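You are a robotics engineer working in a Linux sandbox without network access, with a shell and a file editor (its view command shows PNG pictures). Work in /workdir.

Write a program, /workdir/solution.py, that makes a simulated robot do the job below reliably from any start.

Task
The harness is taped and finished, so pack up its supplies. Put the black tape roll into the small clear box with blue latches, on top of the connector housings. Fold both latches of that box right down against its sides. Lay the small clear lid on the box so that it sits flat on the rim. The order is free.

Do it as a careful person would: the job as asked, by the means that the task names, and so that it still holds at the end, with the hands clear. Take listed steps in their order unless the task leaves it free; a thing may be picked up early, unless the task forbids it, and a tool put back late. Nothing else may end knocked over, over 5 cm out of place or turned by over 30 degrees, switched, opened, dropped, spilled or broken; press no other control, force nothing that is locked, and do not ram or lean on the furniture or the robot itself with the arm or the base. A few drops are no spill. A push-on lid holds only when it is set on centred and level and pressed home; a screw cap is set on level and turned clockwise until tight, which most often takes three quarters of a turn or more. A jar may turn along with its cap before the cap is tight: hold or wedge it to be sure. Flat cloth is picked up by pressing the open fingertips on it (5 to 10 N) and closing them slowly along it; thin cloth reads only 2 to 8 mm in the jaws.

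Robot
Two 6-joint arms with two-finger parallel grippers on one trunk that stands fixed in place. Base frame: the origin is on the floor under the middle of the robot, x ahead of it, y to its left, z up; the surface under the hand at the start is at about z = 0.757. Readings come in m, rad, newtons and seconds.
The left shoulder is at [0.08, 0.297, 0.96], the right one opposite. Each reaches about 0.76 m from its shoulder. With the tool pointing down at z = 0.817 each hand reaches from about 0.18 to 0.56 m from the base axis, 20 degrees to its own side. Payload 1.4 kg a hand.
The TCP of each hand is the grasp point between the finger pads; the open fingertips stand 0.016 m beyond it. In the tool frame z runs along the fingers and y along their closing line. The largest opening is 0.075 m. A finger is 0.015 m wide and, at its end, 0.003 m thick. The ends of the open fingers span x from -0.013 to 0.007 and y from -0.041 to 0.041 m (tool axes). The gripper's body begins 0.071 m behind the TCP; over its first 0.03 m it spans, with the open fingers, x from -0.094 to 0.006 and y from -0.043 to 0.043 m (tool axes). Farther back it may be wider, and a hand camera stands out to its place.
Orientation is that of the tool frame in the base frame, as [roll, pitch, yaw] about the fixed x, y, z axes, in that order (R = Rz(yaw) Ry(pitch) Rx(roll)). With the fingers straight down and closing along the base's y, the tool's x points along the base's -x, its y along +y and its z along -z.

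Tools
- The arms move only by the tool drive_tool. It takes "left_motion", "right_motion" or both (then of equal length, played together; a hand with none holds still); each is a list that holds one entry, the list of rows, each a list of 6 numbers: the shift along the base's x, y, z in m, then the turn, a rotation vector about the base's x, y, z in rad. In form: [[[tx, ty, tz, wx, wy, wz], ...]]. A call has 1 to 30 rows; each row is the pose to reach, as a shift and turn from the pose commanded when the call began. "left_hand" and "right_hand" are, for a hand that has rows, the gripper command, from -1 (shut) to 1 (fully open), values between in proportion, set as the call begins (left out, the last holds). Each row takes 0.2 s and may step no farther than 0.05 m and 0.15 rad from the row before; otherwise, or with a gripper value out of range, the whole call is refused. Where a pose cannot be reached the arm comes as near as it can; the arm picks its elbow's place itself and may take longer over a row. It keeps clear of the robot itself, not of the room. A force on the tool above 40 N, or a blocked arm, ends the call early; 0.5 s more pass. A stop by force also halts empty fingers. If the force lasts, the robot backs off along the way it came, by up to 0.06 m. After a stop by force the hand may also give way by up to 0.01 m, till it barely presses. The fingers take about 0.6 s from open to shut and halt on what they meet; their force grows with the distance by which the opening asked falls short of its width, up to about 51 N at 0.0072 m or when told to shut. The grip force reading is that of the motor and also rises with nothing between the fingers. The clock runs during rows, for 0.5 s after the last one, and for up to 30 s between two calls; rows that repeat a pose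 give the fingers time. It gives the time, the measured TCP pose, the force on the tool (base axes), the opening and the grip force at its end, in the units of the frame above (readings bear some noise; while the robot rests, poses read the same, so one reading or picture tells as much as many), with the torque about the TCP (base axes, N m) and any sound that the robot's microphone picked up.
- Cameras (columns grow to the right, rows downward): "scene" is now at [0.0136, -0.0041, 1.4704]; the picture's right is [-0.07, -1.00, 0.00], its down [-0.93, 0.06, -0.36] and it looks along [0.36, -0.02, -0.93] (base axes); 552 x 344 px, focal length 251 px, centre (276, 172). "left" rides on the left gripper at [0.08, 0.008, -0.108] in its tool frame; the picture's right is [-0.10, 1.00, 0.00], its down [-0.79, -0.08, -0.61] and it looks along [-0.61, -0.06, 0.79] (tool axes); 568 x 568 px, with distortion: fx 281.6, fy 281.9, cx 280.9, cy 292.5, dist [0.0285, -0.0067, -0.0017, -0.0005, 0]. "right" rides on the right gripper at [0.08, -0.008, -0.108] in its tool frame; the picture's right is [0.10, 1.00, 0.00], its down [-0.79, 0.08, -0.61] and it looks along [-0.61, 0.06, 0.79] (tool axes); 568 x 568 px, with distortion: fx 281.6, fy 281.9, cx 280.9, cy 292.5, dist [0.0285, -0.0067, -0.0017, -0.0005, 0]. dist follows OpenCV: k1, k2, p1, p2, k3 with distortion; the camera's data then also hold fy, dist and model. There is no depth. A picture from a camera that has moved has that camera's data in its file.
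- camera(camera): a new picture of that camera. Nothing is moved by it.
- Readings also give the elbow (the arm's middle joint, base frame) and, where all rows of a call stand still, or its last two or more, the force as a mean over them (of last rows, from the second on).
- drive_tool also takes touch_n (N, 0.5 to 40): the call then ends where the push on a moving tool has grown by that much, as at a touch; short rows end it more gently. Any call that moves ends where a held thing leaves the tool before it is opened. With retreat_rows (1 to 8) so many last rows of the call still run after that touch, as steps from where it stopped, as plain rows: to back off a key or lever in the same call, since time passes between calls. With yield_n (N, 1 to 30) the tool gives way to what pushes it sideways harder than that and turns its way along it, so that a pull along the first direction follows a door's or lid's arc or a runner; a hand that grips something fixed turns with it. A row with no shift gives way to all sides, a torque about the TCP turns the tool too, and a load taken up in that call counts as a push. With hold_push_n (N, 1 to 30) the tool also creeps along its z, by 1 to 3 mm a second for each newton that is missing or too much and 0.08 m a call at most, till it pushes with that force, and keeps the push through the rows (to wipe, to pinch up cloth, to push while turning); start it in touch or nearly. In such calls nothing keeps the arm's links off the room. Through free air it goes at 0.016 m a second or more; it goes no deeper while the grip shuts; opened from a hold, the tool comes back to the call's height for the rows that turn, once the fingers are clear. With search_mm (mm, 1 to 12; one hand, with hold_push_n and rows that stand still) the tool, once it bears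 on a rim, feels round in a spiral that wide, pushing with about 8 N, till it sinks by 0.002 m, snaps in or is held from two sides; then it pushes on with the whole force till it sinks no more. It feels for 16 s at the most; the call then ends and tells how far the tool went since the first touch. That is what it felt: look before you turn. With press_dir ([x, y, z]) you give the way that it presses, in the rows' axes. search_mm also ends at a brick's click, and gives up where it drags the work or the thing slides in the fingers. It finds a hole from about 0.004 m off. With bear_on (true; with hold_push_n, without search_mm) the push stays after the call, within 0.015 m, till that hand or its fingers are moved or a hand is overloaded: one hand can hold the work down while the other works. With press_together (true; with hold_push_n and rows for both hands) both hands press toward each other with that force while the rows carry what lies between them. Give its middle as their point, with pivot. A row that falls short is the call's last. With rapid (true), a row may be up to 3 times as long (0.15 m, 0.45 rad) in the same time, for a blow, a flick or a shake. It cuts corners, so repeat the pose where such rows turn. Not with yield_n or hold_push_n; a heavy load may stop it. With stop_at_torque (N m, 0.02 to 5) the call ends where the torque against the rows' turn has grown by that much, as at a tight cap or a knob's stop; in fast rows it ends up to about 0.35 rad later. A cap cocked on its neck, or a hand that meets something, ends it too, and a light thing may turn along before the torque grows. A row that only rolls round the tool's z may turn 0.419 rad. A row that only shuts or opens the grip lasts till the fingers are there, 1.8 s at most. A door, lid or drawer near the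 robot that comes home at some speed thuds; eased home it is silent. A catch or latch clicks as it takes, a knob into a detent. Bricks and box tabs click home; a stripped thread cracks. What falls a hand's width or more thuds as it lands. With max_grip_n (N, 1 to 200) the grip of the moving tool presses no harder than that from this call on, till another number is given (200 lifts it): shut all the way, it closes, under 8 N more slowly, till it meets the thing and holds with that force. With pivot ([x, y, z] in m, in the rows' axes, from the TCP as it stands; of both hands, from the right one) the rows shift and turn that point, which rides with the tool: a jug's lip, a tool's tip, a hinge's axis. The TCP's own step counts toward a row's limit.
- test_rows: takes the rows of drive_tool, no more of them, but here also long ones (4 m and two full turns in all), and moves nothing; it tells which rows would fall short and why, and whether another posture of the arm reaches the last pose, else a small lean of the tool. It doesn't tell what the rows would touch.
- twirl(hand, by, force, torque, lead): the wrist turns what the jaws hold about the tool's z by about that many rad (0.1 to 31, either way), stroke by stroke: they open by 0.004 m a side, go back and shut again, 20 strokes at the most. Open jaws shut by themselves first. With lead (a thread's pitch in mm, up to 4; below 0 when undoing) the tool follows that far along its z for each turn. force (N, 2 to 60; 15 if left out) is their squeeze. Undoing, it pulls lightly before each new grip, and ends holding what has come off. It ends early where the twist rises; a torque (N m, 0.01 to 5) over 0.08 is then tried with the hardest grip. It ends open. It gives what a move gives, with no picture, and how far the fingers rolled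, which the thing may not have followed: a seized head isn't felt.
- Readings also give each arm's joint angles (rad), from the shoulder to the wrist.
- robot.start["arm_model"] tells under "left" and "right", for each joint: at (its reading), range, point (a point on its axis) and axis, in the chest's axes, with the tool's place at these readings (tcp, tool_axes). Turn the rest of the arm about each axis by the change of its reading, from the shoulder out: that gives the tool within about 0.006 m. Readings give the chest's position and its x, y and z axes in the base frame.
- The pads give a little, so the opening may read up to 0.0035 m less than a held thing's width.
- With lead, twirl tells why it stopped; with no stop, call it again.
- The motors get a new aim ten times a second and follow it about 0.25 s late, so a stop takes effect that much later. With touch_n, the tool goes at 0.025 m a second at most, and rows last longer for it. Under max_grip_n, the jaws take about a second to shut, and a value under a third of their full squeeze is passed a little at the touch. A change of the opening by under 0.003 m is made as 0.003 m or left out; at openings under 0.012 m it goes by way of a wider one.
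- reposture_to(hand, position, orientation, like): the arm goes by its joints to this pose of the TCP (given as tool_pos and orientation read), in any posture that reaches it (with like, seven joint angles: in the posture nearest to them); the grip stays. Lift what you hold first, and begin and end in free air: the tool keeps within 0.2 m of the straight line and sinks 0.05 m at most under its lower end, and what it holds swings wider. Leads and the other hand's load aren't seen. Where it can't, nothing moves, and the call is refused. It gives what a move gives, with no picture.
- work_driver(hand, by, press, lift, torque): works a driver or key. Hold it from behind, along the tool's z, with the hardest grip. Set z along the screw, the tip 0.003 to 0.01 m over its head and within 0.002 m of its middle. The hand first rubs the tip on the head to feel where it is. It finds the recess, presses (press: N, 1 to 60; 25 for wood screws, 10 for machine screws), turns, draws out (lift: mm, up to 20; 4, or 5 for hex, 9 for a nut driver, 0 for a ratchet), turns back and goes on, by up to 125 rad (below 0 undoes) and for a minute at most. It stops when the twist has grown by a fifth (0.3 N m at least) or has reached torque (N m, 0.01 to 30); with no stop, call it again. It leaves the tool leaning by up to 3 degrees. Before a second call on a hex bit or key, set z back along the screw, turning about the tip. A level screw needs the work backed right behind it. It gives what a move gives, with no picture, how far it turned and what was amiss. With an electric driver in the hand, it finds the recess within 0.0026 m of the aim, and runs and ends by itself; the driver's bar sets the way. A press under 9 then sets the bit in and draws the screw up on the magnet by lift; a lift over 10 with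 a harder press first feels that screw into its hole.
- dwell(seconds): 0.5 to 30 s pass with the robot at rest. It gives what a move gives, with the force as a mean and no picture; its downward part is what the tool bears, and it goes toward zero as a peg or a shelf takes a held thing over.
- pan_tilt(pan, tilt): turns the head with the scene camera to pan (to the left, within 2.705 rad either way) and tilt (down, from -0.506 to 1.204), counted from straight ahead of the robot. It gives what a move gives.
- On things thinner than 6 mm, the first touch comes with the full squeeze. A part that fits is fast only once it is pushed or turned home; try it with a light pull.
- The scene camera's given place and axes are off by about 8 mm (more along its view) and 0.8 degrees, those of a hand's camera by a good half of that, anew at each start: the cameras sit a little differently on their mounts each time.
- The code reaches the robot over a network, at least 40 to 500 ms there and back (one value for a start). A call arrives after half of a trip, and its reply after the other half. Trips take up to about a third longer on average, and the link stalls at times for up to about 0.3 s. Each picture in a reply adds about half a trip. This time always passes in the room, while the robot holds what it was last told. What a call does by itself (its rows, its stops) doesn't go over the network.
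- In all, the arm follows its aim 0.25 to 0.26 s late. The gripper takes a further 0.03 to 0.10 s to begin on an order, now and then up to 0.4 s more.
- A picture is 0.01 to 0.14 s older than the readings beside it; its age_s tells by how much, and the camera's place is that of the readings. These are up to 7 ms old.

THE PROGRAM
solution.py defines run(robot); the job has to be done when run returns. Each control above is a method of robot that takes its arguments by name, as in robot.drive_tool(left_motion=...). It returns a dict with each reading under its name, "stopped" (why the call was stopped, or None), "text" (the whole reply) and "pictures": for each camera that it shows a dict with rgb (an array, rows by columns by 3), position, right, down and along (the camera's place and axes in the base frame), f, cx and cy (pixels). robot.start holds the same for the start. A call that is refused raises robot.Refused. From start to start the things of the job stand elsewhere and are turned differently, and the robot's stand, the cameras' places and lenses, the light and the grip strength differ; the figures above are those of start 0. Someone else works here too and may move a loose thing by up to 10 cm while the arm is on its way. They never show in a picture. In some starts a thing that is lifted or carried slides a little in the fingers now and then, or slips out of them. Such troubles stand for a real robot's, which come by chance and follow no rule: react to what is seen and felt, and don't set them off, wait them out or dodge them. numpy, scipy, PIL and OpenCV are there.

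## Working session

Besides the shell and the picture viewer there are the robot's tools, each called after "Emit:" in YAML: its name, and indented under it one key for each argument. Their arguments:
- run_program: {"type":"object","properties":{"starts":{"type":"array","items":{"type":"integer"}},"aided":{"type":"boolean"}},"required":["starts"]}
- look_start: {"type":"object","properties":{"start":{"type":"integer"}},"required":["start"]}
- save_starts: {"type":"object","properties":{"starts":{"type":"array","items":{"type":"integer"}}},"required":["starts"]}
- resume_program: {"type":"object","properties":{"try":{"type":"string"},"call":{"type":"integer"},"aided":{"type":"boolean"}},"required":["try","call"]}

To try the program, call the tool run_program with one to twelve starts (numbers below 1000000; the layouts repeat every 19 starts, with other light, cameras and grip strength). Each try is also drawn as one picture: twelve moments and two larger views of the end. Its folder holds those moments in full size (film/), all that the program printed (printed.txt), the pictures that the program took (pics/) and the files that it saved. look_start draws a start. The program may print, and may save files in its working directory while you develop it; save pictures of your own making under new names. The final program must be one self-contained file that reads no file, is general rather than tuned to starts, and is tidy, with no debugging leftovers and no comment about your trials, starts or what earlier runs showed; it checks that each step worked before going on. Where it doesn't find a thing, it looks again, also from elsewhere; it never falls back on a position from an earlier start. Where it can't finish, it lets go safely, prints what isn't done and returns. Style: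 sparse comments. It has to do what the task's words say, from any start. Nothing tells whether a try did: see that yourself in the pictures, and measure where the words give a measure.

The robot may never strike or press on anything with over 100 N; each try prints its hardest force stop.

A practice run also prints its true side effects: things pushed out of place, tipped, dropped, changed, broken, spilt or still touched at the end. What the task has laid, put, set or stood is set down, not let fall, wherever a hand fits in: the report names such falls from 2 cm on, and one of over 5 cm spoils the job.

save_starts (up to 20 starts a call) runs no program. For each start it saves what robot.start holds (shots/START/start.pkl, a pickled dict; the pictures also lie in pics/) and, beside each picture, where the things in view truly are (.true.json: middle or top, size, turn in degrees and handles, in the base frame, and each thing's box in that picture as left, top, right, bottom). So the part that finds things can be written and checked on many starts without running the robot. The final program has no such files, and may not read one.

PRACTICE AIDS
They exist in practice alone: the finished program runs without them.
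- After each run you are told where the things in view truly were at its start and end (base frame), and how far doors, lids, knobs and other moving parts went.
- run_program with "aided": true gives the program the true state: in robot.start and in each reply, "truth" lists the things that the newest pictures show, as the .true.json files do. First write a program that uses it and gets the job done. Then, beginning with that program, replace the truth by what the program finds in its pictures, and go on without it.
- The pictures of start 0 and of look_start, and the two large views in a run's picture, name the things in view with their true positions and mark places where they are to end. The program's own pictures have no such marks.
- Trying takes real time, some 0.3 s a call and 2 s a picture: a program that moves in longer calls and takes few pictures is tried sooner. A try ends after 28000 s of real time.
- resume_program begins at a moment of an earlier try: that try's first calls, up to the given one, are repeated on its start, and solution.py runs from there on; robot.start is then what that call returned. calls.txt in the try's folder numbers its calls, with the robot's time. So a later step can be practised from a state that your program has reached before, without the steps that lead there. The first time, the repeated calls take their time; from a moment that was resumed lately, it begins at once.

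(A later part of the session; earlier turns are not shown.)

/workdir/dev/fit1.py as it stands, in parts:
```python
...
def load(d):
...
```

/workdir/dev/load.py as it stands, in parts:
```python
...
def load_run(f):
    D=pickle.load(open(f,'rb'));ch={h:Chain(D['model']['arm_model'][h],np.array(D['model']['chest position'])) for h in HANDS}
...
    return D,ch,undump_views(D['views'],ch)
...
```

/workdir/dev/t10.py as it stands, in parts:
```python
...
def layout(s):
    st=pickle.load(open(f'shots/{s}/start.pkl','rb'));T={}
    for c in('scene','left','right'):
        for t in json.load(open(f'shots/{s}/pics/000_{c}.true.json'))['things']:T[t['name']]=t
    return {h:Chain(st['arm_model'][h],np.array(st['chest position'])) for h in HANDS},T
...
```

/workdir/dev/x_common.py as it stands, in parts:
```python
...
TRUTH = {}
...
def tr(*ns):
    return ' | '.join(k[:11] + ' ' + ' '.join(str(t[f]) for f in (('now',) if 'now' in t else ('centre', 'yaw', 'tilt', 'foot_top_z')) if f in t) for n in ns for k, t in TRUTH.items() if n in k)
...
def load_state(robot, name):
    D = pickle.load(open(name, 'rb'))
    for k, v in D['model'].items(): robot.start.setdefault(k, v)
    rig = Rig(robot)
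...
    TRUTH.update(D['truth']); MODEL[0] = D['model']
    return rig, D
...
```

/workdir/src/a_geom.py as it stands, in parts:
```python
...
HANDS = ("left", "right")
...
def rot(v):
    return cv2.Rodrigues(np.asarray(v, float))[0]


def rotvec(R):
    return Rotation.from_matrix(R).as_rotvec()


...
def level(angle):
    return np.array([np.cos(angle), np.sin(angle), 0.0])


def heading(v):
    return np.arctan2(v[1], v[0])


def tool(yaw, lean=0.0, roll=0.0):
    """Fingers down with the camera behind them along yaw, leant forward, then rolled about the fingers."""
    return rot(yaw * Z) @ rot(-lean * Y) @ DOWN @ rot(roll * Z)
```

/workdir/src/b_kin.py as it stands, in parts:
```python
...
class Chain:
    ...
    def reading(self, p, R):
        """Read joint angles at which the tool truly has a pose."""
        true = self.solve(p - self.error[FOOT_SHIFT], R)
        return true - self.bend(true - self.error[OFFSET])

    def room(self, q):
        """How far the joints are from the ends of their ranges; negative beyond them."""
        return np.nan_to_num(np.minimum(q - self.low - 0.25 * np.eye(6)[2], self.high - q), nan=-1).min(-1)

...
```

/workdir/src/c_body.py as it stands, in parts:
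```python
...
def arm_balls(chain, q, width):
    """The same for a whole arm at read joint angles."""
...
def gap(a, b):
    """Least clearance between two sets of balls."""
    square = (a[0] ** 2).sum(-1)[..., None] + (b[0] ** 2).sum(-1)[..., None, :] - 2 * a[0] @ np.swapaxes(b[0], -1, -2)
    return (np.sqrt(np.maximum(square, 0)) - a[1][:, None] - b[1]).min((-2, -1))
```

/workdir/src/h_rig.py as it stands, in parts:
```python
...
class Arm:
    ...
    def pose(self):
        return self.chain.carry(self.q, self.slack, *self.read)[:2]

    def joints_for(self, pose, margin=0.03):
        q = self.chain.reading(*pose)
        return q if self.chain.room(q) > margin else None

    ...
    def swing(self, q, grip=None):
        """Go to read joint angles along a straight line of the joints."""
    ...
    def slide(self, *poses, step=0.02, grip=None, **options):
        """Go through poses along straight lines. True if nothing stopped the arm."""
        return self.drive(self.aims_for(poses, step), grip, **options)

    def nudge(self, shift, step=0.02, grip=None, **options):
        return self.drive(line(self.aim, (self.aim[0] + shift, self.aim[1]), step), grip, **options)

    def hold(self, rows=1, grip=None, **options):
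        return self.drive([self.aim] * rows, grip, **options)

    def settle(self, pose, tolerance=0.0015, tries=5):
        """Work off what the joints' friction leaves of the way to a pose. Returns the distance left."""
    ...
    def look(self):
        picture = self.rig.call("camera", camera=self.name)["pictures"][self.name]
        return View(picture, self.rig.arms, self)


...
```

```bash
cd /workdir && cat dev/build.sh dev/x_common.py dev/x1.py dev/x3.py dev/load.py dev/t10.py dev/tab.py
```

```text
#!/bin/bash
# dev/build.sh xN : experiment build
cd /workdir; cat src/[a-z]_*.py dev/x_common.py dev/$1.py > solution.py; python3 -c "import ast;ast.parse(open('solution.py').read())"


# ---- dev helpers
import pickle, time, os
np.set_printoptions(precision=4, suppress=True, linewidth=170)
TRUTH = {}
_call = Rig.call
def _logged(self, control, **a):
    r = _call(self, control, **a)
    for t in r.get('truth', []) or []:
        TRUTH[t['name']] = t
    self.last = r
    self.ncalls = getattr(self, 'ncalls', 0) + 1
    if r.get('stopped'): print('   STOPPED', control, r['stopped'])
    for l in r.get('text', '').split('\n'):
        if 'sound' in l.lower() or 'hear' in l.lower(): print('   SOUND', l[:200])
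    return r
Rig.call = _logged
def seed_truth(robot):
    for t in robot.start.get('truth', []) or []: TRUTH[t['name']] = t
def tr(*ns):
    return ' | '.join(k[:11] + ' ' + ' '.join(str(t[f]) for f in (('now',) if 'now' in t else ('centre', 'yaw', 'tilt', 'foot_top_z')) if f in t) for n in ns for k, t in TRUTH.items() if n in k)
def save_state(rig, name, **extra):
    pickle.dump(dict(arms=[(a.chain.error, a.aim, a.slack) for a in rig.arms], model=MODEL[0], truth=TRUTH, **extra), open(name, 'wb'))
MODEL = [None]
def load_state(robot, name):
    D = pickle.load(open(name, 'rb'))
    for k, v in D['model'].items(): robot.start.setdefault(k, v)
    rig = Rig(robot)
    for a, (e, aim, s) in zip(rig.arms, D['arms']): a.chain.error, a.aim, a.slack = np.r_[e, np.zeros(len(ERROR_MEAN) - len(e))], aim, s
    TRUTH.update(D['truth']); MODEL[0] = D['model']
    return rig, D
def _nm(c): return None if c is None else ('left' if c.points[0][1] > 0 else 'right')
def dump_views(views):
    return [dict(v.__dict__, chain=_nm(v.chain), cache={}, postures=[(_nm(c), q, w) for c, q, w in v.postures]) for v in views]
def undump_views(L, chains):
    out = []
    for d in L:
        v = View.__new__(View); v.__dict__.update(d); v.chain = chains.get(d['chain']); v.cache = {}
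        if 'postures' in d: v.postures = [(chains[c], q, w) for c, q, w in d['postures']]
        else: v.postures = [(c, v.q if c is v.chain else c.solve(np.array([0.2, 0.5 * sg, 1.0]), tool(0.5 * sg)), 0.075) for c, sg in zip(chains.values(), (1, -1))]
        out.append(v)
    return out


def parked(arm):
    return np.array([0.2, 0.5 * arm.side, 1.0]), tool(0.5 * arm.side)


def facing(arm, p):
    return heading(p - arm.chain.points[0])


def viewpoints(arm, targets, count, height=(0.14, 0.22)):
    rng = np.random.default_rng(1)
    options = []
    while len(options) < 12 * count:
        target = targets[len(options) % len(targets)]
        R = tool(facing(arm, target) + rng.uniform(-0.4, 0.4), rng.uniform(-0.2, 0.5), rng.uniform(-1.3, 1.3))
        sight = R @ unit([rng.uniform(-0.6, -0.3), rng.uniform(-0.25, 0.25), 1])
        eye = R @ [0.08, 0, -0.108]
        z = target[2] + rng.uniform(*height)
        p = target + sight * (z + eye[2] - target[2]) / sight[2] - eye
        q = arm.joints_for((p, R), margin=0.1)
        if q is not None and p[0] > 0.22 and q[2] > 0.5 and -arm.side * p[1] < 0.2:
            options.append(q)
    options = np.array(options)
    scaled = options / options.std(0) ** 0.7
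    chosen = [0]
    while len(chosen) < count:
        gap = np.linalg.norm(scaled[:, None] - scaled[chosen], axis=2).min(1)
        gap[np.arange(len(options)) % len(targets) != len(chosen) % len(targets)] = -1
        chosen.append(gap.argmax())
    route, q = [], arm.q
    while chosen:
        k = min(chosen, key=lambda k: np.abs(options[k] - q).max())
        chosen.remove(k); q = options[k]; route.append(q)
    return route


def run(robot):
    seed_truth(robot); MODEL[0] = {k: robot.start[k] for k in ('arm_model', 'chest position')}
    rig = Rig(robot)
    for arm in rig.arms[::1 if rig.left.q[0] > -9 else -1]:
        arm.swing(arm.joints_for(parked(arm)), 1)
    rig.call('pan_tilt', pan=0, tilt=0.95)
    scene = rig.overview()
    T = {k: np.r_[TRUTH[n]['centre'][:2], 0.757] for k, n in (('box', 'small parts box'), ('lid', 'small box lid'), ('tape', 'insulating tape'))}
    views = []
    for arm, targets, n in ((rig.left, [T['box'], T['box'], T['lid']], 12), (rig.right, [T['box'], T['lid'], T['tape']], 15)):
        t0 = time.process_time(); route = viewpoints(arm, targets, n); print('plan', time.process_time() - t0)
        for q in route:
            arm.swing(q); views.append(arm.look())
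            print(arm.name, arm.read[0], (arm.q - q) * 1000)
        arm.swing(arm.joints_for(parked(arm)))
    print('calls', rig.ncalls, rig.last['time'])
    save_state(rig, 'state.pkl', views=dump_views(views + [scene]))


def block_gap(balls, blocks):
    centres, radii = balls
    least = np.inf
    for middle, yaw, half in blocks:
        d = np.abs((centres - middle) @ rot(yaw * Z)) - half
        least = np.minimum(least, (np.linalg.norm(np.maximum(d, 0), axis=-1) + np.minimum(d.max(-1), 0) - radii).min(-1))
    return least


def plan(chains, c, yaw, side, folder, holder):
    out = level(yaw) * side; al = np.cross(Z, out)
    walls = [(c + s * 0.0563 * out + 0.0275 * Z, yaw, [0.0013, 0.075, 0.0275]) for s in (1, -1)] + [(c + s * 0.0737 * al + 0.0275 * Z, yaw, [0.0575, 0.0013, 0.0275]) for s in (1, -1)]
    latches = [(c + s * 0.061 * out + 0.06 * Z, yaw, [0.006, 0.042, 0.014]) for s in (1, -1)]
    table = [(c - 0.1 * Z, 0, [2, 2, 0.1])]
    H = []
    for k, s in ((2, 1), (3, -1)):
        for flip in (1, -1):
            for lean in np.arange(-0.3, 1.06, 0.15):
                for pos in (-0.025, 0, 0.025):
                    R = tool(heading(out * flip), lean); p = c + s * 0.0737 * al + pos * out + 0.033 * Z - 0.016 * R[:, 2]
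                    q = chains[holder].reading(p, R)
                    if not chains[holder].room(q) > 0.06: continue
                    g = block_gap(arm_balls(chains[holder], q, 0.03), table + latches + walls[:k] + walls[k + 1:])
                    if g > 0.005: H.append((p, R, arm_balls(chains[holder], q, 0.003), (s, flip, lean, pos, g)))
    F = []
    for flip in (1, -1):
        for lean in np.arange(-0.3, 0.8, 0.15):
            for pos in (-0.02, 0, 0.02):
                R = tool(heading(al * flip), lean); piv = c + 0.064 * out + 0.049 * Z + pos * al
                tips = piv + np.array([[-0.02, 0.045], [-0.02, 0.01], [0.035, 0.01], [0.012, -0.03], [-0.003, -0.018]]) @ [out, Z]
                q = chains[folder].reading(tips - R[:, 2] * 0.016, np.tile(R, (5, 1, 1)))
                if chains[folder].room(q).min() > 0.05: F.append((piv, R, arm_balls(chains[folder], q, 0.0), (flip, lean, pos)))
    best = max(((min(gap(f[2], h[2]).min(), 0.03) - 0.01 * abs(f[3][1]) - 0.2 * abs(f[3][2]), i, j) for i, f in enumerate(F) for j, h in enumerate(H)))
    f, h = F[best[1]], H[best[2]]
    print(len(F), len(H), gap(f[2], h[2]) * 1000, np.array(f[3]) * 100, np.array(h[3]) * 100)
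    return f[:2], h[:2], out


def run(robot):
    rig, D = load_state(robot, '/workdir/dev/cal0.pkl')
    L, Rt = rig.left, rig.right
    c, yaw = np.array([0.461 - 0.0017, 0.145 - 0.0049, 0.755]), np.radians(-126) - 0.014
    (piv, R), (g, Rg), out = plan({a.name: a.chain for a in rig.arms}, c, yaw, -1, 'left', 'right')
    Rt.swing(Rt.joints_for((g + 0.09 * Z - 0.02 * Rg[:, 2], Rg)), -0.2)
    Rt.slide((g + 0.035 * Z, Rg)); print(Rt.settle((g + 0.035 * Z, Rg))); Rt.slide((g, Rg), step=0.01); print(Rt.settle((g, Rg)))
    Rt.hold(6, -1, max_grip_n=30); Rt.look(); print('held', Rt.width, Rt.force, tr('parts box'))
    P = lambda u, w: (piv + 0.001 * (u * out + w * Z) - 0.016 * R[:, 2], R)
    L.swing(L.joints_for(P(-20, 120)), -1); L.slide(P(-20, 40)); L.settle(P(-20, 40)); L.slide(P(-20, 11), step=0.01); print(L.settle(P(-20, 11)))
    g0 = Rt.pose[0]
    def rep(u, w):
        L.look(); d = (L.pose[0] + 0.016 * R[:, 2] - piv) * 1000; T = TRUTH; b = T['small parts box']
        print('cmd %d %d tip %.1f %.1f F %.1f %.1f | holder %.1f %.1f F %.1f %.1f | latch %s box %s %s %s' % (u, w, d @ out, d[2], L.force @ out, L.force[2], (Rt.pose[0] - g0) @ out * 1e3, (Rt.pose[0] - g0)[2] * 1e3, Rt.force @ out, Rt.force[2], T['left latch of the small parts box']['now'], b['centre'], b['yaw'], b['tilt']))
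    last = (-20, 11)
    for u, w in [(-10, 11), (-3, 11), (4, 11), (11, 11), (18, 11), (25, 11), (32, 11), (40, 11), (30, 35), (11, 35), (11, 10), (11, 2), (11, -6), (11, -14), (11, -22), (11, -30), (4, -30), (-3, -30), (-10, -30), (20, -25), (20, 40)]:
        L.nudge(0.001 * ((u - last[0]) * out + (w - last[1]) * Z), step=0.004 if w < 30 else 0.01); last = (u, w)
        if (u, w) == (11, 35): L.settle(P(u, w))
        rep(u, w)
    Rt.hold(4, -0.2); Rt.nudge(0.08 * Z); Rt.look(); print(tr('parts box'))
import sys,pickle,glob,time
exec(''.join(open(f).read() for f in sorted(glob.glob('/workdir/src/[a-z]_*.py')))+open('/workdir/dev/x_common.py').read())
sys.path.insert(0,'/workdir/dev');from mont import mont
np.set_printoptions(precision=1,suppress=True,linewidth=190)
def load_run(f):
    D=pickle.load(open(f,'rb'));ch={h:Chain(D['model']['arm_model'][h],np.array(D['model']['chest position'])) for h in HANDS}
    for h,a in zip(HANDS,D['arms']):ch[h].error=np.r_[a[0],np.zeros(len(ERROR_MEAN)-len(a[0]))]
    return D,ch,undump_views(D['views'],ch)
def bgr(v): return cv2.cvtColor(v.rgb if hasattr(v,'rgb') else v,cv2.COLOR_RGB2BGR)
exec(open('dev/load.py').read())
import json
def layout(s):
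    st=pickle.load(open(f'shots/{s}/start.pkl','rb'));T={}
    for c in('scene','left','right'):
        for t in json.load(open(f'shots/{s}/pics/000_{c}.true.json'))['things']:T[t['name']]=t
    return {h:Chain(st['arm_model'][h],np.array(st['chest position'])) for h in HANDS},T
if __name__=='__main__':
  for s in range(19):
    ch,T=layout(s);b=T['small parts box'];c=np.r_[b['centre'][:2],b['foot_top_z'][0]];o=level(np.radians(b['yaw']))
    best=[]
    for assign in(1,-1):
        sets=[]
        for h,sg in zip(HANDS,(assign,-assign)):
            out=o*sg;al=np.cross(Z,out);C=[]
            for flip in(1,-1):
                for lean in np.arange(-0.45,1.06,0.15):
                    for pos in(-0.025,0,0.025):
                        R=tool(heading(al*flip),lean);piv=c+0.064*out+0.049*Z+pos*al
                        tips=piv+np.array([[-0.018,0.045],[-0.018,0.01],[0.03,0.01],[0.012,-0.02],[-0.003,-0.018]])@[out,Z]
                        q=ch[h].reading(tips-R[:,2]*0.016,np.tile(R,(5,1,1)))
                        if ch[h].room(q).min()>0.05:C.append((flip,round(lean,2),pos,arm_balls(ch[h],q,0.0)))
            sets.append(C)
        for a in sets[0]:
            for b_ in sets[1]:
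                A,B=a[3],b_[3];k=FINGERS
                g=min(gap((A[0][1,k:],A[1][k:]),(B[0][4,k:],B[1][k:])),gap((A[0][4,k:],A[1][k:]),(B[0][1,k:],B[1][k:])))
                best.append((min(g,0.02)-0.005*(abs(a[1])+abs(b_[1])),round(g*1000),assign,a[:3],b_[:3]))
        print(s,assign,len(sets[0]),len(sets[1]),end=' | ')
    print(' '.join(str(x) for x in max(best)[1:]).replace('np.float64','') if best else None)
import json,glob,pickle
for s in range(19):
    th={}
    for c in ['scene','left','right']:
        for t in json.load(open(f'shots/{s}/pics/000_{c}.true.json'))['things']:
            th.setdefault(t['name'],t)
    d=pickle.load(open(f'shots/{s}/start.pkl','rb'))
    print('---',s,d['left_tool_pos'],d['right_tool_pos'],d['head pan, tilt'], d['left_orientation'], d['right_orientation'])
    for n,t in th.items():
        if 'housing' in n or 'rim' in n: continue
        print('  ',n[:18].ljust(18),{k:v for k,v in t.items() if k not in('name','box','moves','shut_open')})
```

View /workdir/start0/pics/000_scene.png

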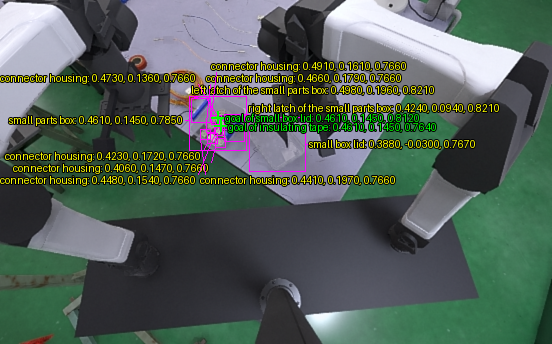

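View /workdir/start0/pics/000_left.png

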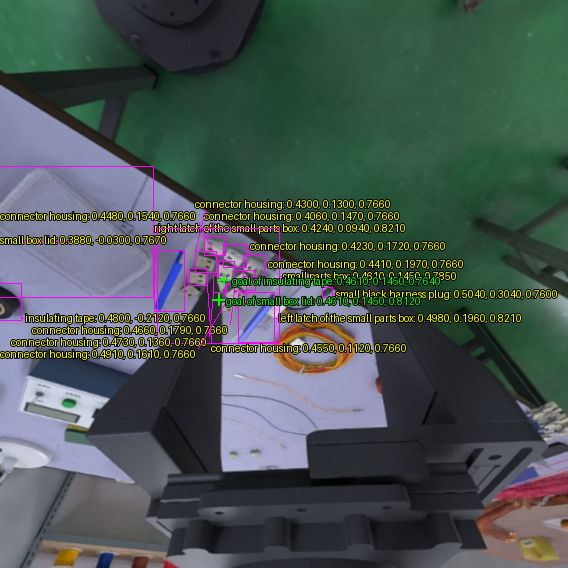

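```bash
cd /workdir && cat shots/0/pics/000_scene.true.json | python3 -c "
import json,sys
d=json.load(sys.stdin)
for k,v in d.items():
    if k!='things': print(k,v)
for t in d['things']:
    if 'housing' in t['name'] and not t['name'].endswith('1'): continue
    print(t)
"; cat dev/mont.py; ls runs; cat runs/012*/printed.txt
```

```text
time_s 0.0
{'name': 'left latch of the small parts box', 'centre': [0.498, 0.196, 0.821], 'moves': 'turns', 'axis': [0.81, -0.59, 0.0], 'pivot': [0.498, 0.197, 0.806], 'now': 180.0, 'shut_open': [0.0, 180.0], 'box': [191, 98, 210, 122]}
{'name': 'right latch of the small parts box', 'centre': [0.424, 0.094, 0.821], 'moves': 'turns', 'axis': [-0.81, 0.59, 0.0], 'pivot': [0.423, 0.093, 0.806], 'now': 180.0, 'shut_open': [0.0, 180.0], 'box': [224, 114, 244, 141]}
{'name': 'insulating tape', 'centre': [0.48, -0.212, 0.766], 'size': [0.059, 0.059, 0.018], 'yaw': 19.0, 'tilt': 0, 'foot_top_z': [0.757, 0.775]}
{'name': 'small parts box', 'centre': [0.461, 0.145, 0.785], 'size': [0.115, 0.15, 0.055], 'yaw': -126.0, 'tilt': 0, 'foot_top_z': [0.757, 0.812], 'box': [189, 96, 246, 150]}
{'name': 'small box lid', 'centre': [0.388, -0.03, 0.767], 'size': [0.121, 0.156, 0.02], 'yaw': 120.0, 'tilt': 0, 'foot_top_z': [0.757, 0.777], 'box': [249, 117, 305, 171]}
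{'name': 'small box rim', 'top': [0.461, 0.145, 0.812], 'size': [0.114, 0.15], 'yaw': -126.0}
{'name': 'small black harness plug', 'centre': [0.504, 0.304, 0.76], 'size': [0.015, 0.009, 0.006], 'yaw': 137.0, 'tilt': 0, 'foot_top_z': [0.757, 0.763]}
import sys,cv2,numpy as np
def mont(files,out,cols,scale=1.0,crop=None,label=True):
    ims=[]
    for f in files:
        im=cv2.imread(f) if isinstance(f,str) else f
        if crop: im=im[crop[1]:crop[3],crop[0]:crop[2]]
        im=cv2.resize(im,None,fx=scale,fy=scale,interpolation=cv2.INTER_CUBIC if scale>1 else cv2.INTER_AREA)
        if label and isinstance(f,str): cv2.putText(im,f[-32:],(3,12),0,0.4,(0,255,255),1)
        ims.append(im)
    h=max(i.shape[0] for i in ims);w=max(i.shape[1] for i in ims)
    rows=(len(ims)+cols-1)//cols
    M=np.zeros((rows*h,cols*w,3),np.uint8)
    for k,i in enumerate(ims): M[k//cols*h:k//cols*h+i.shape[0],k%cols*w:k%cols*w+i.shape[1]]=i
    cv2.imwrite(out,M)
if __name__=='__main__':
    mont(sys.argv[4:],sys.argv[1],int(sys.argv[2]),float(sys.argv[3]))
002_start0
003_start0
004_start0
004_start17
004_start2
005_start0
006_start0
007_start0
008_start0
008_start1
008_start7
009_start0
010_start0
011_start0
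012_start0
17 13 [49.0572 36.5456 70.7416 53.0403 44.9564] [-100.   75.    2.] [-100.      100.       90.        2.5       0.9705]
0.002976460378345485
0.0016038396979067015
held 0.0025 [1.4 1.2 0.9] left latch  180.0 | right latch 180.0 | small parts [0.464, 0.149, 0.79] -125.0 5 [0.757, 0.824]
0.0007486947599047027
cmd -10 11 tip -9.7 14.7 F 0.4 -1.7 | holder 0.1 -0.0 F 0.0 1.2 | latch 180.0 box [0.464, 0.149, 0.79] -125.0 5
cmd -3 11 tip -8.4 16.1 F -3.7 1.3 | holder 0.0 0.0 F 1.3 0.4 | latch 180.0 box [0.464, 0.149, 0.79] -125.0 5
cmd 4 11 tip -6.7 15.7 F -5.5 1.5 | holder 0.1 0.1 F 3.7 0.0 | latch 180.0 box [0.464, 0.149, 0.79] -126.0 5
cmd 11 11 tip -4.7 15.7 F -6.2 0.6 | holder 0.5 0.4 F 2.4 0.1 | latch 180.0 box [0.465, 0.15, 0.791] -127.0 5
cmd 18 11 tip -1.9 16.3 F -6.1 2.0 | holder 1.3 1.2 F 2.2 -1.3 | latch 179.9 box [0.467, 0.151, 0.791] -127.0 5
cmd 25 11 tip 0.8 16.3 F -8.4 1.3 | holder 1.7 0.8 F 1.5 0.1 | latch 179.9 box [0.469, 0.152, 0.791] -128.0 6
cmd 32 11 tip 3.3 16.7 F -7.3 2.7 | holder 2.5 1.7 F 2.0 -1.2 | latch 179.8 box [0.471, 0.153, 0.792] -129.0 6
cmd 40 11 tip 5.9 16.7 F -9.3 2.0 | holder 3.6 2.8 F 2.2 -0.8 | latch 179.8 box [0.472, 0.154, 0.792] -130.0 6
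cmd 30 35 tip 7.5 24.1 F -1.0 -5.0 | holder 7.4 5.5 F 1.6 -1.6 | latch 179.7 box [0.47, 0.16, 0.794] -128.0 7
cmd 11 35 tip 9.7 32.9 F -2.3 -3.8 | holder 7.3 5.0 F 0.9 -0.1 | latch 179.6 box [0.471, 0.158, 0.794] -128.0 7
cmd 11 10 tip 13.0 36.1 F -3.0 3.7 | holder 8.5 6.2 F 1.3 0.0 | latch 179.5 box [0.475, 0.157, 0.795] -129.0 8
cmd 11 2 tip 13.1 33.8 F -4.3 5.7 | holder 7.9 5.7 F 2.7 -0.4 | latch 179.5 box [0.475, 0.156, 0.794] -130.0 8
cmd 11 -6 tip 13.0 32.0 F -4.3 8.8 | holder 6.9 5.2 F 2.2 -2.3 | latch 179.4 box [0.477, 0.155, 0.793] -130.0 8
cmd 11 -14 tip 12.7 29.4 F -5.3 9.6 | holder 6.1 4.6 F 3.0 -1.7 | latch 179.3 box [0.479, 0.153, 0.793] -131.0 7
cmd 11 -22 tip 11.7 23.3 F -6.8 9.8 | holder 5.9 4.5 F 2.9 -0.9 | latch 179.3 box [0.479, 0.153, 0.793] -131.0 7
cmd 11 -30 tip 11.1 18.4 F -4.4 12.3 | holder 5.3 4.0 F 3.1 -1.3 | latch 179.2 box [0.48, 0.153, 0.793] -132.0 7
cmd 4 -30 tip 10.0 16.5 F -3.0 7.3 | holder 5.2 3.9 F 1.9 -0.9 | latch 179.2 box [0.48, 0.153, 0.793] -132.0 7
cmd -3 -30 tip 9.2 13.8 F -2.3 5.6 | holder 6.1 4.5 F 3.7 -0.9 | latch 179.1 box [0.48, 0.153, 0.794] -131.0 7
cmd -10 -30 tip 5.7 6.7 F -2.0 3.8 | holder 6.4 4.8 F 1.5 -0.6 | latch 179.1 box [0.48, 0.152, 0.794] -131.0 8
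cmd 20 -25 tip 6.5 6.4 F -9.4 5.3 | holder 6.4 5.0 F 2.1 -1.2 | latch 179.0 box [0.48, 0.153, 0.794] -131.0 8
cmd 20 40 tip 29.2 54.3 F -0.9 -2.1 | holder 6.9 5.4 F 1.0 0.2 | latch 178.9 box [0.472, 0.155, 0.794] -127.0 8
left latch  178.9 | right latch 180.0 | small parts [0.471, 0.155, 0.785] -127.0 0 [0.757, 0.812]
```

```bash
cd /workdir && cat > dev/x4.py <<'EOF'


def block_gap(balls, blocks):
    centres, radii = balls
    least = np.inf
    for middle, yaw, half in blocks:
        d = np.abs((centres - middle) @ rot(yaw * Z)) - half
        least = np.minimum(least, (np.linalg.norm(np.maximum(d, 0), axis=-1) + np.minimum(d.max(-1), 0) - radii).min(-1))
    return least


def plan(chains, c, yaw, side, folder, holder):
    out = level(yaw) * side; al = np.cross(Z, out)
    walls = [(c + s * 0.0563 * out + 0.0275 * Z, yaw, [0.0013, 0.075, 0.0275]) for s in (1, -1)] + [(c + s * 0.0737 * al + 0.0275 * Z, yaw, [0.0575, 0.0013, 0.0275]) for s in (1, -1)]
    latches = [(c + s * 0.061 * out + 0.06 * Z, yaw, [0.006, 0.042, 0.014]) for s in (1, -1)]
    table = [(c - 0.1 * Z, 0, [2, 2, 0.1])]
    H = []
    for k, s in ((2, 1), (3, -1)):
        for flip in (1, -1):
            for lean in np.arange(-0.3, 1.06, 0.15):
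                for pos in (-0.025, -0.012, 0):
                    R = rot(-BOX_DRAFT * s * out) @ tool(heading(out * flip), lean); p = c + s * 0.0725 * al + pos * out + 0.033 * Z - 0.016 * R[:, 2]
                    q = chains[holder].reading(p, R)
                    if not chains[holder].room(q) > 0.06: continue
                    g = block_gap(arm_balls(chains[holder], q, 0.03), table + latches + walls[:k] + walls[k + 1:])
                    if g > 0.004: H.append((p, R, arm_balls(chains[holder], q, 0.003), (s, flip, lean, pos, g)))
    F = []
    for flip in (1, -1):
        for lean in np.arange(-0.3, 0.8, 0.15):
            for pos in (-0.02, 0, 0.02):
                R = tool(heading(al * flip), lean); piv = c + 0.064 * out + 0.049 * Z + pos * al
                tip = np.array([-0.003, 0.009]) @ [out, Z]
                P = [(piv + rot(a * al) @ (tip - 0.016 * R[:, 2]), rot(a * al) @ R) for a in (0, 0.4, 0.8, 1.2)]
                q = chains[folder].reading(np.array([x[0] for x in P]), np.array([x[1] for x in P]))
                if chains[folder].room(q).min() > 0.05: F.append((piv, R, arm_balls(chains[folder], q, 0.03), (flip, lean, pos)))
    best = max(((min(gap(f[2], h[2]).min(), 0.03) - 0.01 * abs(f[3][1]) - 0.2 * abs(f[3][2]) - 0.3 * h[3][3], i, j) for i, f in enumerate(F) for j, h in enumerate(H)))
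    f, h = F[best[1]], H[best[2]]
    print(len(F), len(H), gap(f[2], h[2]) * 1000, np.array(f[3]) * 100, np.array(h[3]) * 100)
    return f[:2], h[:2], out


def run(robot):
    rig, D = load_state(robot, '/workdir/dev/cal0.pkl')
    F, H = rig.right, rig.left
    c, yaw = np.array([0.461 - 0.0017, 0.145 - 0.0049, 0.755]), np.radians(-126) - 0.014
    (piv, R), (g, Rg), out = plan({a.name: a.chain for a in rig.arms}, c, yaw, 1, F.name, H.name)
    al = np.cross(Z, out)
    H.swing(H.joints_for((g + 0.09 * Z - 0.02 * Rg[:, 2], Rg)), -0.2)
    H.slide((g + 0.035 * Z, Rg)); print(H.settle((g + 0.035 * Z, Rg))); H.slide((g, Rg), step=0.01); print(H.settle((g, Rg)))
    H.hold(6, -1, max_grip_n=30); H.look(); print('held', H.width, H.force, tr('parts box'))
    H.nudge(-0.018 * Z, step=0.006); H.look(); print('pressed', H.width, H.force, tr('parts box'))
    def P(u, w, a=0): return piv + rot(a * al) @ (0.001 * (u * out + w * Z) - 0.016 * R[:, 2]), rot(a * al) @ R
    F.swing(F.joints_for(P(-3, 110)), -0.1); F.slide(P(-3, 36)); F.settle(P(-3, 36)); F.slide(P(-3, 9), step=0.01); print(F.settle(P(-3, 9)))
    g0 = H.pose[0]
    def rep(label):
        F.look(); d = (F.pose[0] + 0.016 * F.pose[1][:, 2] - piv) * 1000; T = TRUTH; b = T['small parts box']
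        print('%s tip %.1f %.1f ang %.0f w %.4f F %.1f %.1f M %.2f | holder %.1f %.1f F %.1f %.1f | latch %s box %s %s %s' % (label, d @ out, d[2], np.degrees(rotvec(F.pose[1] @ R.T) @ al), F.width, F.force @ out, F.force[2], np.dot(rig.last.get(F.name + '_moment', [0, 0, 0]), al), (H.pose[0] - g0) @ out * 1e3, (H.pose[0] - g0)[2] * 1e3, H.force @ out, H.force[2], T['right latch of the small parts box']['now'], b['centre'], b['yaw'], b['tilt']))
    F.hold(6, -1, max_grip_n=30); rep('grip')
    for a in np.arange(0.15, 1.21, 0.15):
        F.slide(P(-3, 9, a), step=0.004); rep('turn %.0f' % np.degrees(a))
    F.hold(4, -0.3); rep('open'); F.slide(P(-3, 45, 1.2)); F.slide(P(20, 60)); F.hold(4, -1); F.slide(P(17, 25)); F.settle(P(17, 25)); rep('over')
    last = (17, 25)
    for u, w in [(17, 15), (17, 5), (17, -3), (17, -11), (17, -19), (16, -27), (14, -35), (8, -38), (0, -38), (-8, -38), (25, -25), (25, 40)]:
        F.nudge(0.001 * ((u - last[0]) * out + (w - last[1]) * Z), step=0.004 if w < 30 else 0.01); last = (u, w)
        rep('cmd %d %d' % (u, w))
    H.nudge(0.018 * Z); H.hold(4, -0.2); H.nudge(0.08 * Z); H.look(); print(tr('parts box'))
EOF
cat > dev/t13.py <<'EOF'
exec(open('dev/load.py').read()); exec(open('dev/x4.py').read())
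D,ch,V=load_run('dev/cal0.pkl')
c, yaw = np.array([0.461 - 0.0017, 0.145 - 0.0049, 0.755]), np.radians(-126) - 0.014
f,h,out=plan(ch,c,yaw,1,'right','left'); print(out, h[1][:,2]*100, (h[0]-c)*1000)
EOF
python3 dev/t13.py && dev/build.sh x4
```

```text
Traceback (most recent call last):
  File "/workdir/dev/t13.py", line 4, in <module>
    f,h,out=plan(ch,c,yaw,1,'right','left'); print(out, h[1][:,2]*100, (h[0]-c)*1000)
            ~~~~^^^^^^^^^^^^^^^^^^^^^^^^^^^
  File "<string>", line 36, in plan
ValueError: max() iterable argument is empty
```

```bash
cd /workdir && sed -i 's/^    best = max(((min(gap(f\[2\]/    print(len(F), len(H))\n    best = max(((min(gap(f[2]/' dev/x4.py && python3 dev/t13.py; python3 - <<'EOF'
exec(open('dev/load.py').read())
D,ch,V=load_run('dev/cal0.pkl')
np.set_printoptions(precision=3)
c=ch['left'];print(c.low,c.high);print(c.home[2],c.home[3],c.home[0],c.home[1])
EOF
```

```text
0 50
[-2.583 -1.536  0.035 -1.536  0.035 -2.059] [3.019 2.059 3.054 1.536 3.107 2.059]
[[0.06  0.3   0.919]
 [0.08  0.3   0.96 ]
 [0.08  0.3   1.224]
 [0.325 0.3   1.284]
 [0.399 0.3   1.324]
 [0.434 0.3   1.284]] [[ 0.  0. -1.]
 [ 0.  1.  0.]
 [ 0.  1.  0.]
 [ 0.  1.  0.]
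 [ 0. -0.  1.]
 [-1.  0.  0.]] [0.565 0.3   1.24 ] [[-0.  0.  1.]
 [-0.  1. -0.]
 [-1. -0. -0.]]Traceback (most recent call last):
  File "/workdir/dev/t13.py", line 4, in <module>
    f,h,out=plan(ch,c,yaw,1,'right','left'); print(out, h[1][:,2]*100, (h[0]-c)*1000)
            ~~~~^^^^^^^^^^^^^^^^^^^^^^^^^^^
  File "<string>", line 37, in plan
ValueError: max() iterable argument is empty
```

```bash
cd /workdir && sed -i "s/plan(ch,c,yaw,1,'right','left')/plan(ch,c,yaw,-1,'left','right')/" dev/t13.py && sed -i "s/F, H = rig.right, rig.left/F, H = rig.left, rig.right/; s/c, yaw, 1, F.name/c, yaw, -1, F.name/; s/T\['right latch/T['left latch/; s/for pos in (-0.025, -0.012, 0)/for pos in (-0.025, -0.012, 0, 0.012)/" dev/x4.py && python3 dev/t13.py && dev/build.sh x4
```

```text
3 19
3 19 [40.7 79.4 91.5 98.9] [-100.   75.    0.] [-100.   100.    75.    -1.2    0.4]
[ 0.6  0.8 -0. ] [ 35.9  58.3 -72.9] [ 45.1 -62.4  44.7]
```

Emit:
resume_program:
  try: "008_start0"
  call: 65
  aided: true

```text
start 0: the program ran to its end; ended at 230 s after 89 calls; force stops 0; side effects: none; picture: runs/013_start0/film.png
truly, at the start (base frame, m): left latch of the small parts box middle [0.498, 0.196, 0.821], turned to 180.0 degrees (shut 0.0, open 180.0); right latch of the small parts box middle [0.424, 0.094, 0.821], turned to 180.0 degrees (shut 0.0, open 180.0); insulating tape middle [0.48, -0.212, 0.766], turned 19.0 degrees; small parts box middle [0.461, 0.145, 0.785], turned -126.0 degrees; small box lid middle [0.388, -0.03, 0.767], turned 120.0 degrees; small box rim top [0.461, 0.145, 0.812], turned -126.0 degrees; connector housing middle [0.423, 0.172, 0.766], turned 141.0 degrees; connector housing middle [0.406, 0.147, 0.766], turned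 162.0 degrees; connector housing middle [0.441, 0.197, 0.766], turned -125.0 degrees; connector housing middle [0.448, 0.154, 0.766], turned -107.0 degrees; connector housing middle [0.43, 0.13, 0.766], turned -27.0 degrees; connector housing middle [0.466, 0.179, 0.766], turned 123.0 degrees; connector housing middle [0.473, 0.136, 0.766], turned -126.0 degrees; connector housing middle [0.455, 0.112, 0.766], turned -17.0 degrees; connector housing middle [0.491, 0.161, 0.766], turned 32.0 degrees; small black harness plug middle [0.504, 0.304, 0.76], turned 137.0 degrees
truly, at the end (base frame, m): left latch of the small parts box middle [0.501, 0.218, 0.813], turned to 112.7 degrees (shut 0.0, open 180.0); right latch of the small parts box middle [0.419, 0.104, 0.821], turned to 180.0 degrees (shut 0.0, open 180.0); insulating tape middle [0.48, -0.212, 0.766], turned 19.0 degrees; small parts box middle [0.456, 0.155, 0.785], turned -126.0 degrees; small box lid middle [0.388, -0.03, 0.767], turned 120.0 degrees; small box rim top [0.456, 0.155, 0.812], turned -126.0 degrees; 6-way harness connector middle [0.53, 0.22, 0.762], turned -129.0 degrees; connector housing middle [0.461, 0.189, 0.766], turned 124.0 degrees; connector housing middle [0.486, 0.171, 0.766], turned 33.0 degrees; black-sleeved harness branch middle [0.528, 0.269, 0.759]; connector housing middle [0.436, 0.207, 0.766], turned -125.0 degrees; connector housing middle [0.511, 0.154, 0.766], turned -11.0 degrees; connector housing middle [0.475, 0.104, 0.766], turned -150.0 degrees; connector housing middle [0.492, 0.129, 0.766], turned -57.0 degrees; connector housing middle [0.444, 0.164, 0.766], turned -106.0 degrees; connector housing middle [0.468, 0.146, 0.766], turned -126.0 degrees
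truly, parts that move: left latch of the small parts box turns from 0 (shut) to 180 (open) degrees: 180 at the start, 112.7 to 180 on the way, 112.7 at the end; right latch of the small parts box turns from 0 (shut) to 180 (open) degrees: 180 at the start, 180 to 180 on the way, 180 at the end; tester power switch turns from -22 (shut) to 22 (open) degrees: -22 at the start, -22 to -22 on the way, -22 at the end; test button slides from 0 (shut) to 4 (open) mm: -0 at the start, -0 to -0 on the way, -0 at the end
.786] -126.0 1
turn 43 tip 8.7 9.6 ang 41 w 0.0087 F -3.6 1.7 M 0.00 | holder 0.7 0.6 F -1.0 2.4 | latch 139.3 box [0.466, 0.148, 0.786] -126.0 1
turn 52 tip 10.3 9.0 ang 50 w 0.0087 F -4.7 1.1 M 0.00 | holder 1.0 0.7 F -0.5 3.0 | latch 130.3 box [0.466, 0.148, 0.786] -126.0 1
turn 60 tip 11.6 8.0 ang 58 w 0.0087 F -6.7 2.8 M 0.00 | holder 1.2 0.9 F 0.7 3.2 | latch 122.2 box [0.466, 0.148, 0.786] -126.0 1
turn 69 tip 12.6 7.2 ang 67 w 0.0087 F 6.6 -0.5 M 0.00 | holder 1.0 0.7 F -0.3 2.2 | latch 112.9 box [0.466, 0.148, 0.786] -126.0 1
open tip 10.2 6.2 ang 68 w 0.0267 F -2.8 2.3 M 0.00 | holder 1.2 0.9 F -0.2 2.9 | latch 112.9 box [0.466, 0.148, 0.786] -126.0 1
over tip 18.8 26.3 ang -0 w 0.0000 F 2.3 -1.2 M 0.00 | holder 1.3 0.8 F 0.0 3.0 | latch 112.9 box [0.466, 0.148, 0.786] -126.0 1
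cmd 17 15 tip 20.1 24.8 ang -1 w 0.0000 F 0.5 2.0 M 0.00 | holder 1.3 0.8 F 0.1 3.6 | latch 112.9 box [0.466, 0.148, 0.786] -126.0 1
cmd 17 5 tip 19.9 16.8 ang -1 w 0.0000 F 0.6 1.7 M 0.00 | holder 1.3 0.9 F -0.4 3.3 | latch 112.9 box [0.466, 0.148, 0.786] -126.0 1
cmd 17 -3 tip 20.3 13.3 ang -1 w 0.0000 F 0.5 2.6 M 0.00 | holder 1.4 1.0 F 0.4 2.4 | latch 112.9 box [0.466, 0.148, 0.786] -126.0 1
cmd 17 -11 tip 21.0 12.6 ang -1 w 0.0000 F -1.0 4.5 M 0.00 | holder 1.4 1.0 F -0.1 1.9 | latch 112.8 box [0.466, 0.148, 0.786] -126.0 1
cmd 17 -19 tip 19.2 10.9 ang -1 w 0.0000 F 0.4 6.2 M 0.00 | holder 1.4 0.9 F 0.4 1.9 | latch 112.8 box [0.466, 0.148, 0.786] -126.0 1
cmd 16 -27 tip 17.8 9.6 ang -2 w 0.0000 F -1.5 6.7 M 0.00 | holder 1.2 0.5 F 0.7 2.7 | latch 112.8 box [0.466, 0.148, 0.786] -127.0 1
cmd 14 -35 tip 17.0 8.5 ang -2 w 0.0000 F -1.9 6.7 M 0.00 | holder 1.2 -0.6 F 1.4 1.7 | latch 112.7 box [0.466, 0.148, 0.785] -127.0 1
cmd 8 -38 tip 9.8 5.6 ang -2 w 0.0000 F -0.1 8.1 M 0.00 | holder 1.1 -0.8 F 0.5 2.3 | latch 112.7 box [0.466, 0.149, 0.785] -127.0 0
cmd 0 -38 tip 4.7 1.1 ang -2 w 0.0000 F 0.9 6.3 M 0.00 | holder 1.2 -1.2 F 0.1 1.4 | latch 112.7 box [0.466, 0.149, 0.785] -127.0 0
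cmd -8 -38 tip 2.8 0.8 ang -3 w 0.0000 F 1.8 5.4 M 0.00 | holder 0.8 -1.1 F 0.5 1.7 | latch 112.7 box [0.466, 0.149, 0.785] -127.0 0
cmd 25 -25 tip 6.4 1.5 ang 1 w 0.0000 F -6.0 4.1 M 0.00 | holder 2.8 -0.2 F 0.5 1.9 | latch 112.7 box [0.463, 0.153, 0.785] -126.0 1
cmd 25 40 tip 20.5 36.6 ang 0 w 0.0000 F -0.4 -3.1 M 0.00 | holder 5.1 0.8 F 1.3 2.6 | latch 112.7 box [0.456, 0.159, 0.786] -125.0 1
left latch  112.7 | right latch 180.0 | small parts [0.456, 0.155, 0.785] -126.0 0 [0.757, 0.812]
```

```bash
cd /workdir && cat runs/013_start0/printed.txt | head -14; ls runs/013_start0 runs/013_start0/pics | tail -40; tail -5 runs/013_start0/calls.txt
```

```text
3 19
3 19 [40.659  79.4312 91.508  98.897 ] [-100.   75.    0.] [-100.      100.       75.       -1.2       0.4244]
0.0018493107152544918
0.0029532504643488126
held 0.0025 [ 1.1 -0.1  0.1] left latch  180.0 | right latch 180.0 | small parts [0.462, 0.145, 0.786] -125.0 1 [0.757, 0.814]
pressed 0.0025 [1.1 0.4 3.2] left latch  180.0 | right latch 180.0 | small parts [0.462, 0.145, 0.786] -125.0 1 [0.757, 0.814]
0.0018622241187667289
grip tip -2.9 10.7 ang 0 w 0.0102 F 2.3 -1.1 M 0.00 | holder 0.3 0.2 F 0.6 2.4 | latch 180.0 box [0.463, 0.147, 0.786] -126.0 1
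turn 9 tip 1.1 10.0 ang 7 w 0.0102 F -1.7 0.0 M 0.00 | holder 0.7 1.0 F 0.6 1.4 | latch 178.5 box [0.465, 0.148, 0.786] -126.0 1
turn 17 tip 4.1 10.3 ang 16 w 0.0087 F -6.1 1.0 M 0.00 | holder 0.8 0.9 F -0.8 2.6 | latch 165.6 box [0.465, 0.148, 0.786] -126.0 1
turn 26 tip 5.5 10.4 ang 24 w 0.0090 F -3.4 1.4 M 0.00 | holder 0.8 0.8 F -0.6 2.8 | latch 157.0 box [0.465, 0.148, 0.786] -126.0 1
turn 34 tip 7.4 10.3 ang 33 w 0.0087 F 0.1 -0.6 M 0.00 | holder 0.6 0.6 F -0.0 2.9 | latch 148.1 box [0.465, 0.148, 0.786] -126.0 1
turn 43 tip 8.7 9.6 ang 41 w 0.0087 F -3.6 1.7 M 0.00 | holder 0.7 0.6 F -1.0 2.4 | latch 139.3 box [0.466, 0.148, 0.786] -126.0 1
turn 52 tip 10.3 9.0 ang 50 w 0.0087 F -4.7 1.1 M 0.00 | holder 1.0 0.7 F -0.5 3.0 | latch 130.3 box [0.466, 0.148, 0.786] -126.0 1
133_left.json
133_left.png
135_left.json
135_left.png
137_left.json
137_left.png
139_left.json
139_left.png
142_left.json
142_left.png
144_left.json
144_left.png
155_left.json
155_left.png
157_left.json
157_left.png
159_left.json
159_left.png
162_left.json
162_left.png
164_left.json
164_left.png
166_left.json
166_left.png
168_left.json
168_left.png
170_left.json
170_left.png
172_left.json
172_left.png
175_left.json
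175_left.png
177_left.json
177_left.png
179_left.json
179_left.png
181_left.json
181_left.png
186_right.json
186_right.png
150 225.0 s camera
151 226.2 s drive_tool
152 228.0 s drive_tool
153 229.7 s drive_tool
154 230.0 s camera
```

View /workdir/runs/013_start0/film.png

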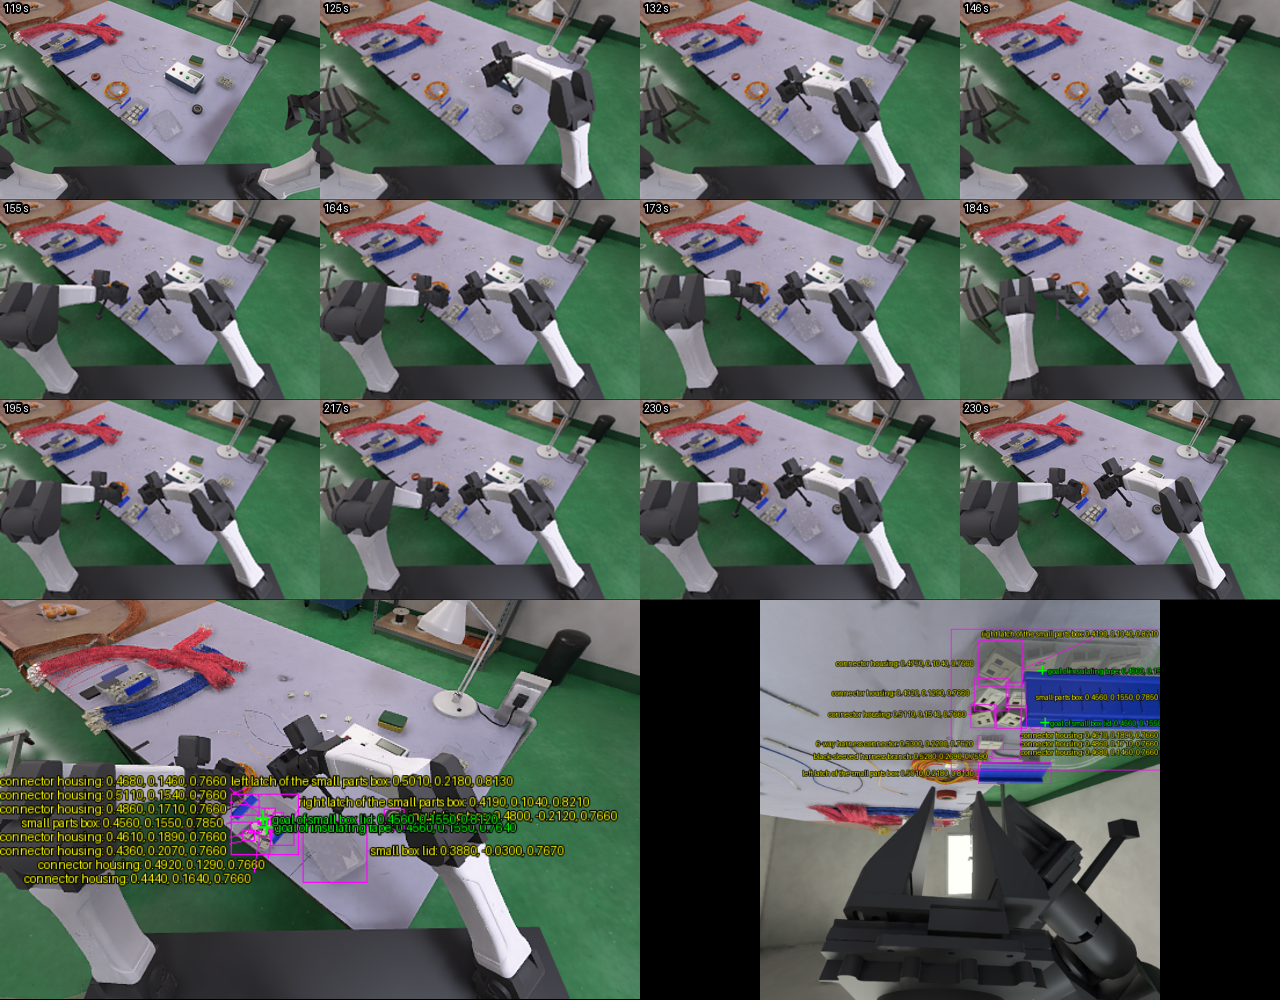

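```bash
cd /workdir && cat > dev/t14.py <<'EOF'
__name__='x'
exec(open('dev/t10.py').read())
G=np.radians(np.arange(-70,91,10)); LE=np.radians(np.arange(-30,81,10))
for s in range(19):
    ch,T=layout(s);b=T['small parts box'];c=np.r_[b['centre'][:2],b['foot_top_z'][0]];o=level(np.radians(b['yaw']))
    for sg in (1,-1):
        out=o*sg;al=np.cross(Z,out);line_='%2d c %.2f %.2f out %4.0f '%(s,c[0],c[1],np.degrees(heading(out)))
        for h in HANDS:
            row=''
            for g in G:
                ok=[]
                for flip in(1,-1):
                    for le in LE:
                        for pos in(-0.025,0,0.025):
                            R=rot(g*al)@tool(heading(al*flip),le);piv=c+0.064*out+0.049*Z+pos*al
                            tip=piv+(rot(g*al)@(0.009*Z) if g>0 else -0.02*Z)
                            q=ch[h].reading(tip-R[:,2]*0.016,R)
                            if ch[h].room(q)>0.04:
                                B=arm_balls(ch[h],q,0.02)
                                if (B[0][:,2]-B[1]).min()>c[2]+0.012: ok.append(abs(le))
                row+=('%d'%round(np.degrees(min(ok))/10) if ok else '.')+('|' if abs(g)<0.01 else '')
            line_+=' '+h[0]+' '+row
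        print(line_)
EOF
python3 dev/t14.py
```

```text
 0 c 0.46 0.14 out -126  l 21000000|00000012. r .......2|00000000.
 0 c 0.46 0.14 out   54  l 00000000|00122345. r 00000...|.........
 1 c 0.49 0.20 out  161  l .....000|00000013. r .5555444|33332222.
 1 c 0.49 0.20 out  -19  l 00000000|......... r 22334455|66.......
 2 c 0.49 0.11 out -129  l 22110000|00000012. r .......0|00000000.
 2 c 0.49 0.11 out   51  l 00000000|11223445. r 00000...|.........
 3 c 0.55 0.10 out  163  l ......00|00000002. r ..554433|22111100.
 3 c 0.55 0.10 out  -17  l 000000..|......... r 11123345|6........
 4 c 0.51 0.09 out  -65  l 00000002|25....... r 44333222|22222222.
 4 c 0.51 0.09 out  115  l ..522100|00000000. r 11122233|44455555.
 5 c 0.53 0.02 out -122  l 22111111|22222333. r .....510|00000000.
 5 c 0.53 0.02 out   58  l 21111111|22223333. r 000000..|.........
 6 c 0.51 -0.07 out -142  l 33332222|22222222. r .....100|00000002.
 6 c 0.51 -0.07 out   38  l 11122223|33445555. r 0000000.|.........
 7 c 0.58 -0.03 out  143  l ........|00000000. r .4433322|11111111.
 7 c 0.58 -0.03 out  -37  l 0000....|......... r 01112233|45566666.
 8 c 0.57 0.04 out  159  l .......0|00000001. r ..554332|21100000.
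 8 c 0.57 0.04 out  -21  l 00000...|......... r 00112345|66.......
 9 c 0.51 0.00 out -113  l 11111111|22334444. r ....3110|00000000.
 9 c 0.51 0.00 out   67  l 22221111|11111222. r 00000003|.........
10 c 0.45 0.12 out -113  l 00000000|00001223. r ......10|00000000.
10 c 0.45 0.12 out   67  l 00000000|00001123. r 000001..|.........
11 c 0.45 0.06 out -161  l .4321000|00000000. r ....5200|00000000.
11 c 0.45 0.06 out   19  l 00000000|13456677. r 0000000.|.........
12 c 0.53 0.04 out  -62  l 00000002|......... r 33322222|22222233.
12 c 0.53 0.04 out  118  l ...53110|00000000. r 22222222|33344444.
13 c 0.50 0.10 out -113  l 10000000|01112233. r ......20|00000000.
13 c 0.50 0.10 out   67  l 11000000|00111223. r 000004..|.........
14 c 0.58 0.05 out -132  l 43332222|21111122. r ........|00000000.
14 c 0.58 0.05 out   48  l 11111223|34455555. r 0000....|.........
15 c 0.52 0.05 out -143  l 43322110|00000001. r .......0|00000001.
15 c 0.52 0.05 out   37  l 00000112|23445566. r 00000...|.........
16 c 0.49 0.12 out  -96  l 00000000|11233445. r ....5432|10000000.
16 c 0.49 0.12 out   84  l 22110000|00000011. r 0001234.|.........
17 c 0.48 0.03 out -144  l 32211000|00000001. r ......00|00000002.
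17 c 0.48 0.03 out   36  l 00000001|22344555. r 000000..|.........
18 c 0.51 -0.10 out -115  l 12222333|44555666. r .5322100|00000000.
18 c 0.51 -0.10 out   65  l 44433332|22222222. r 00000001|236......
```

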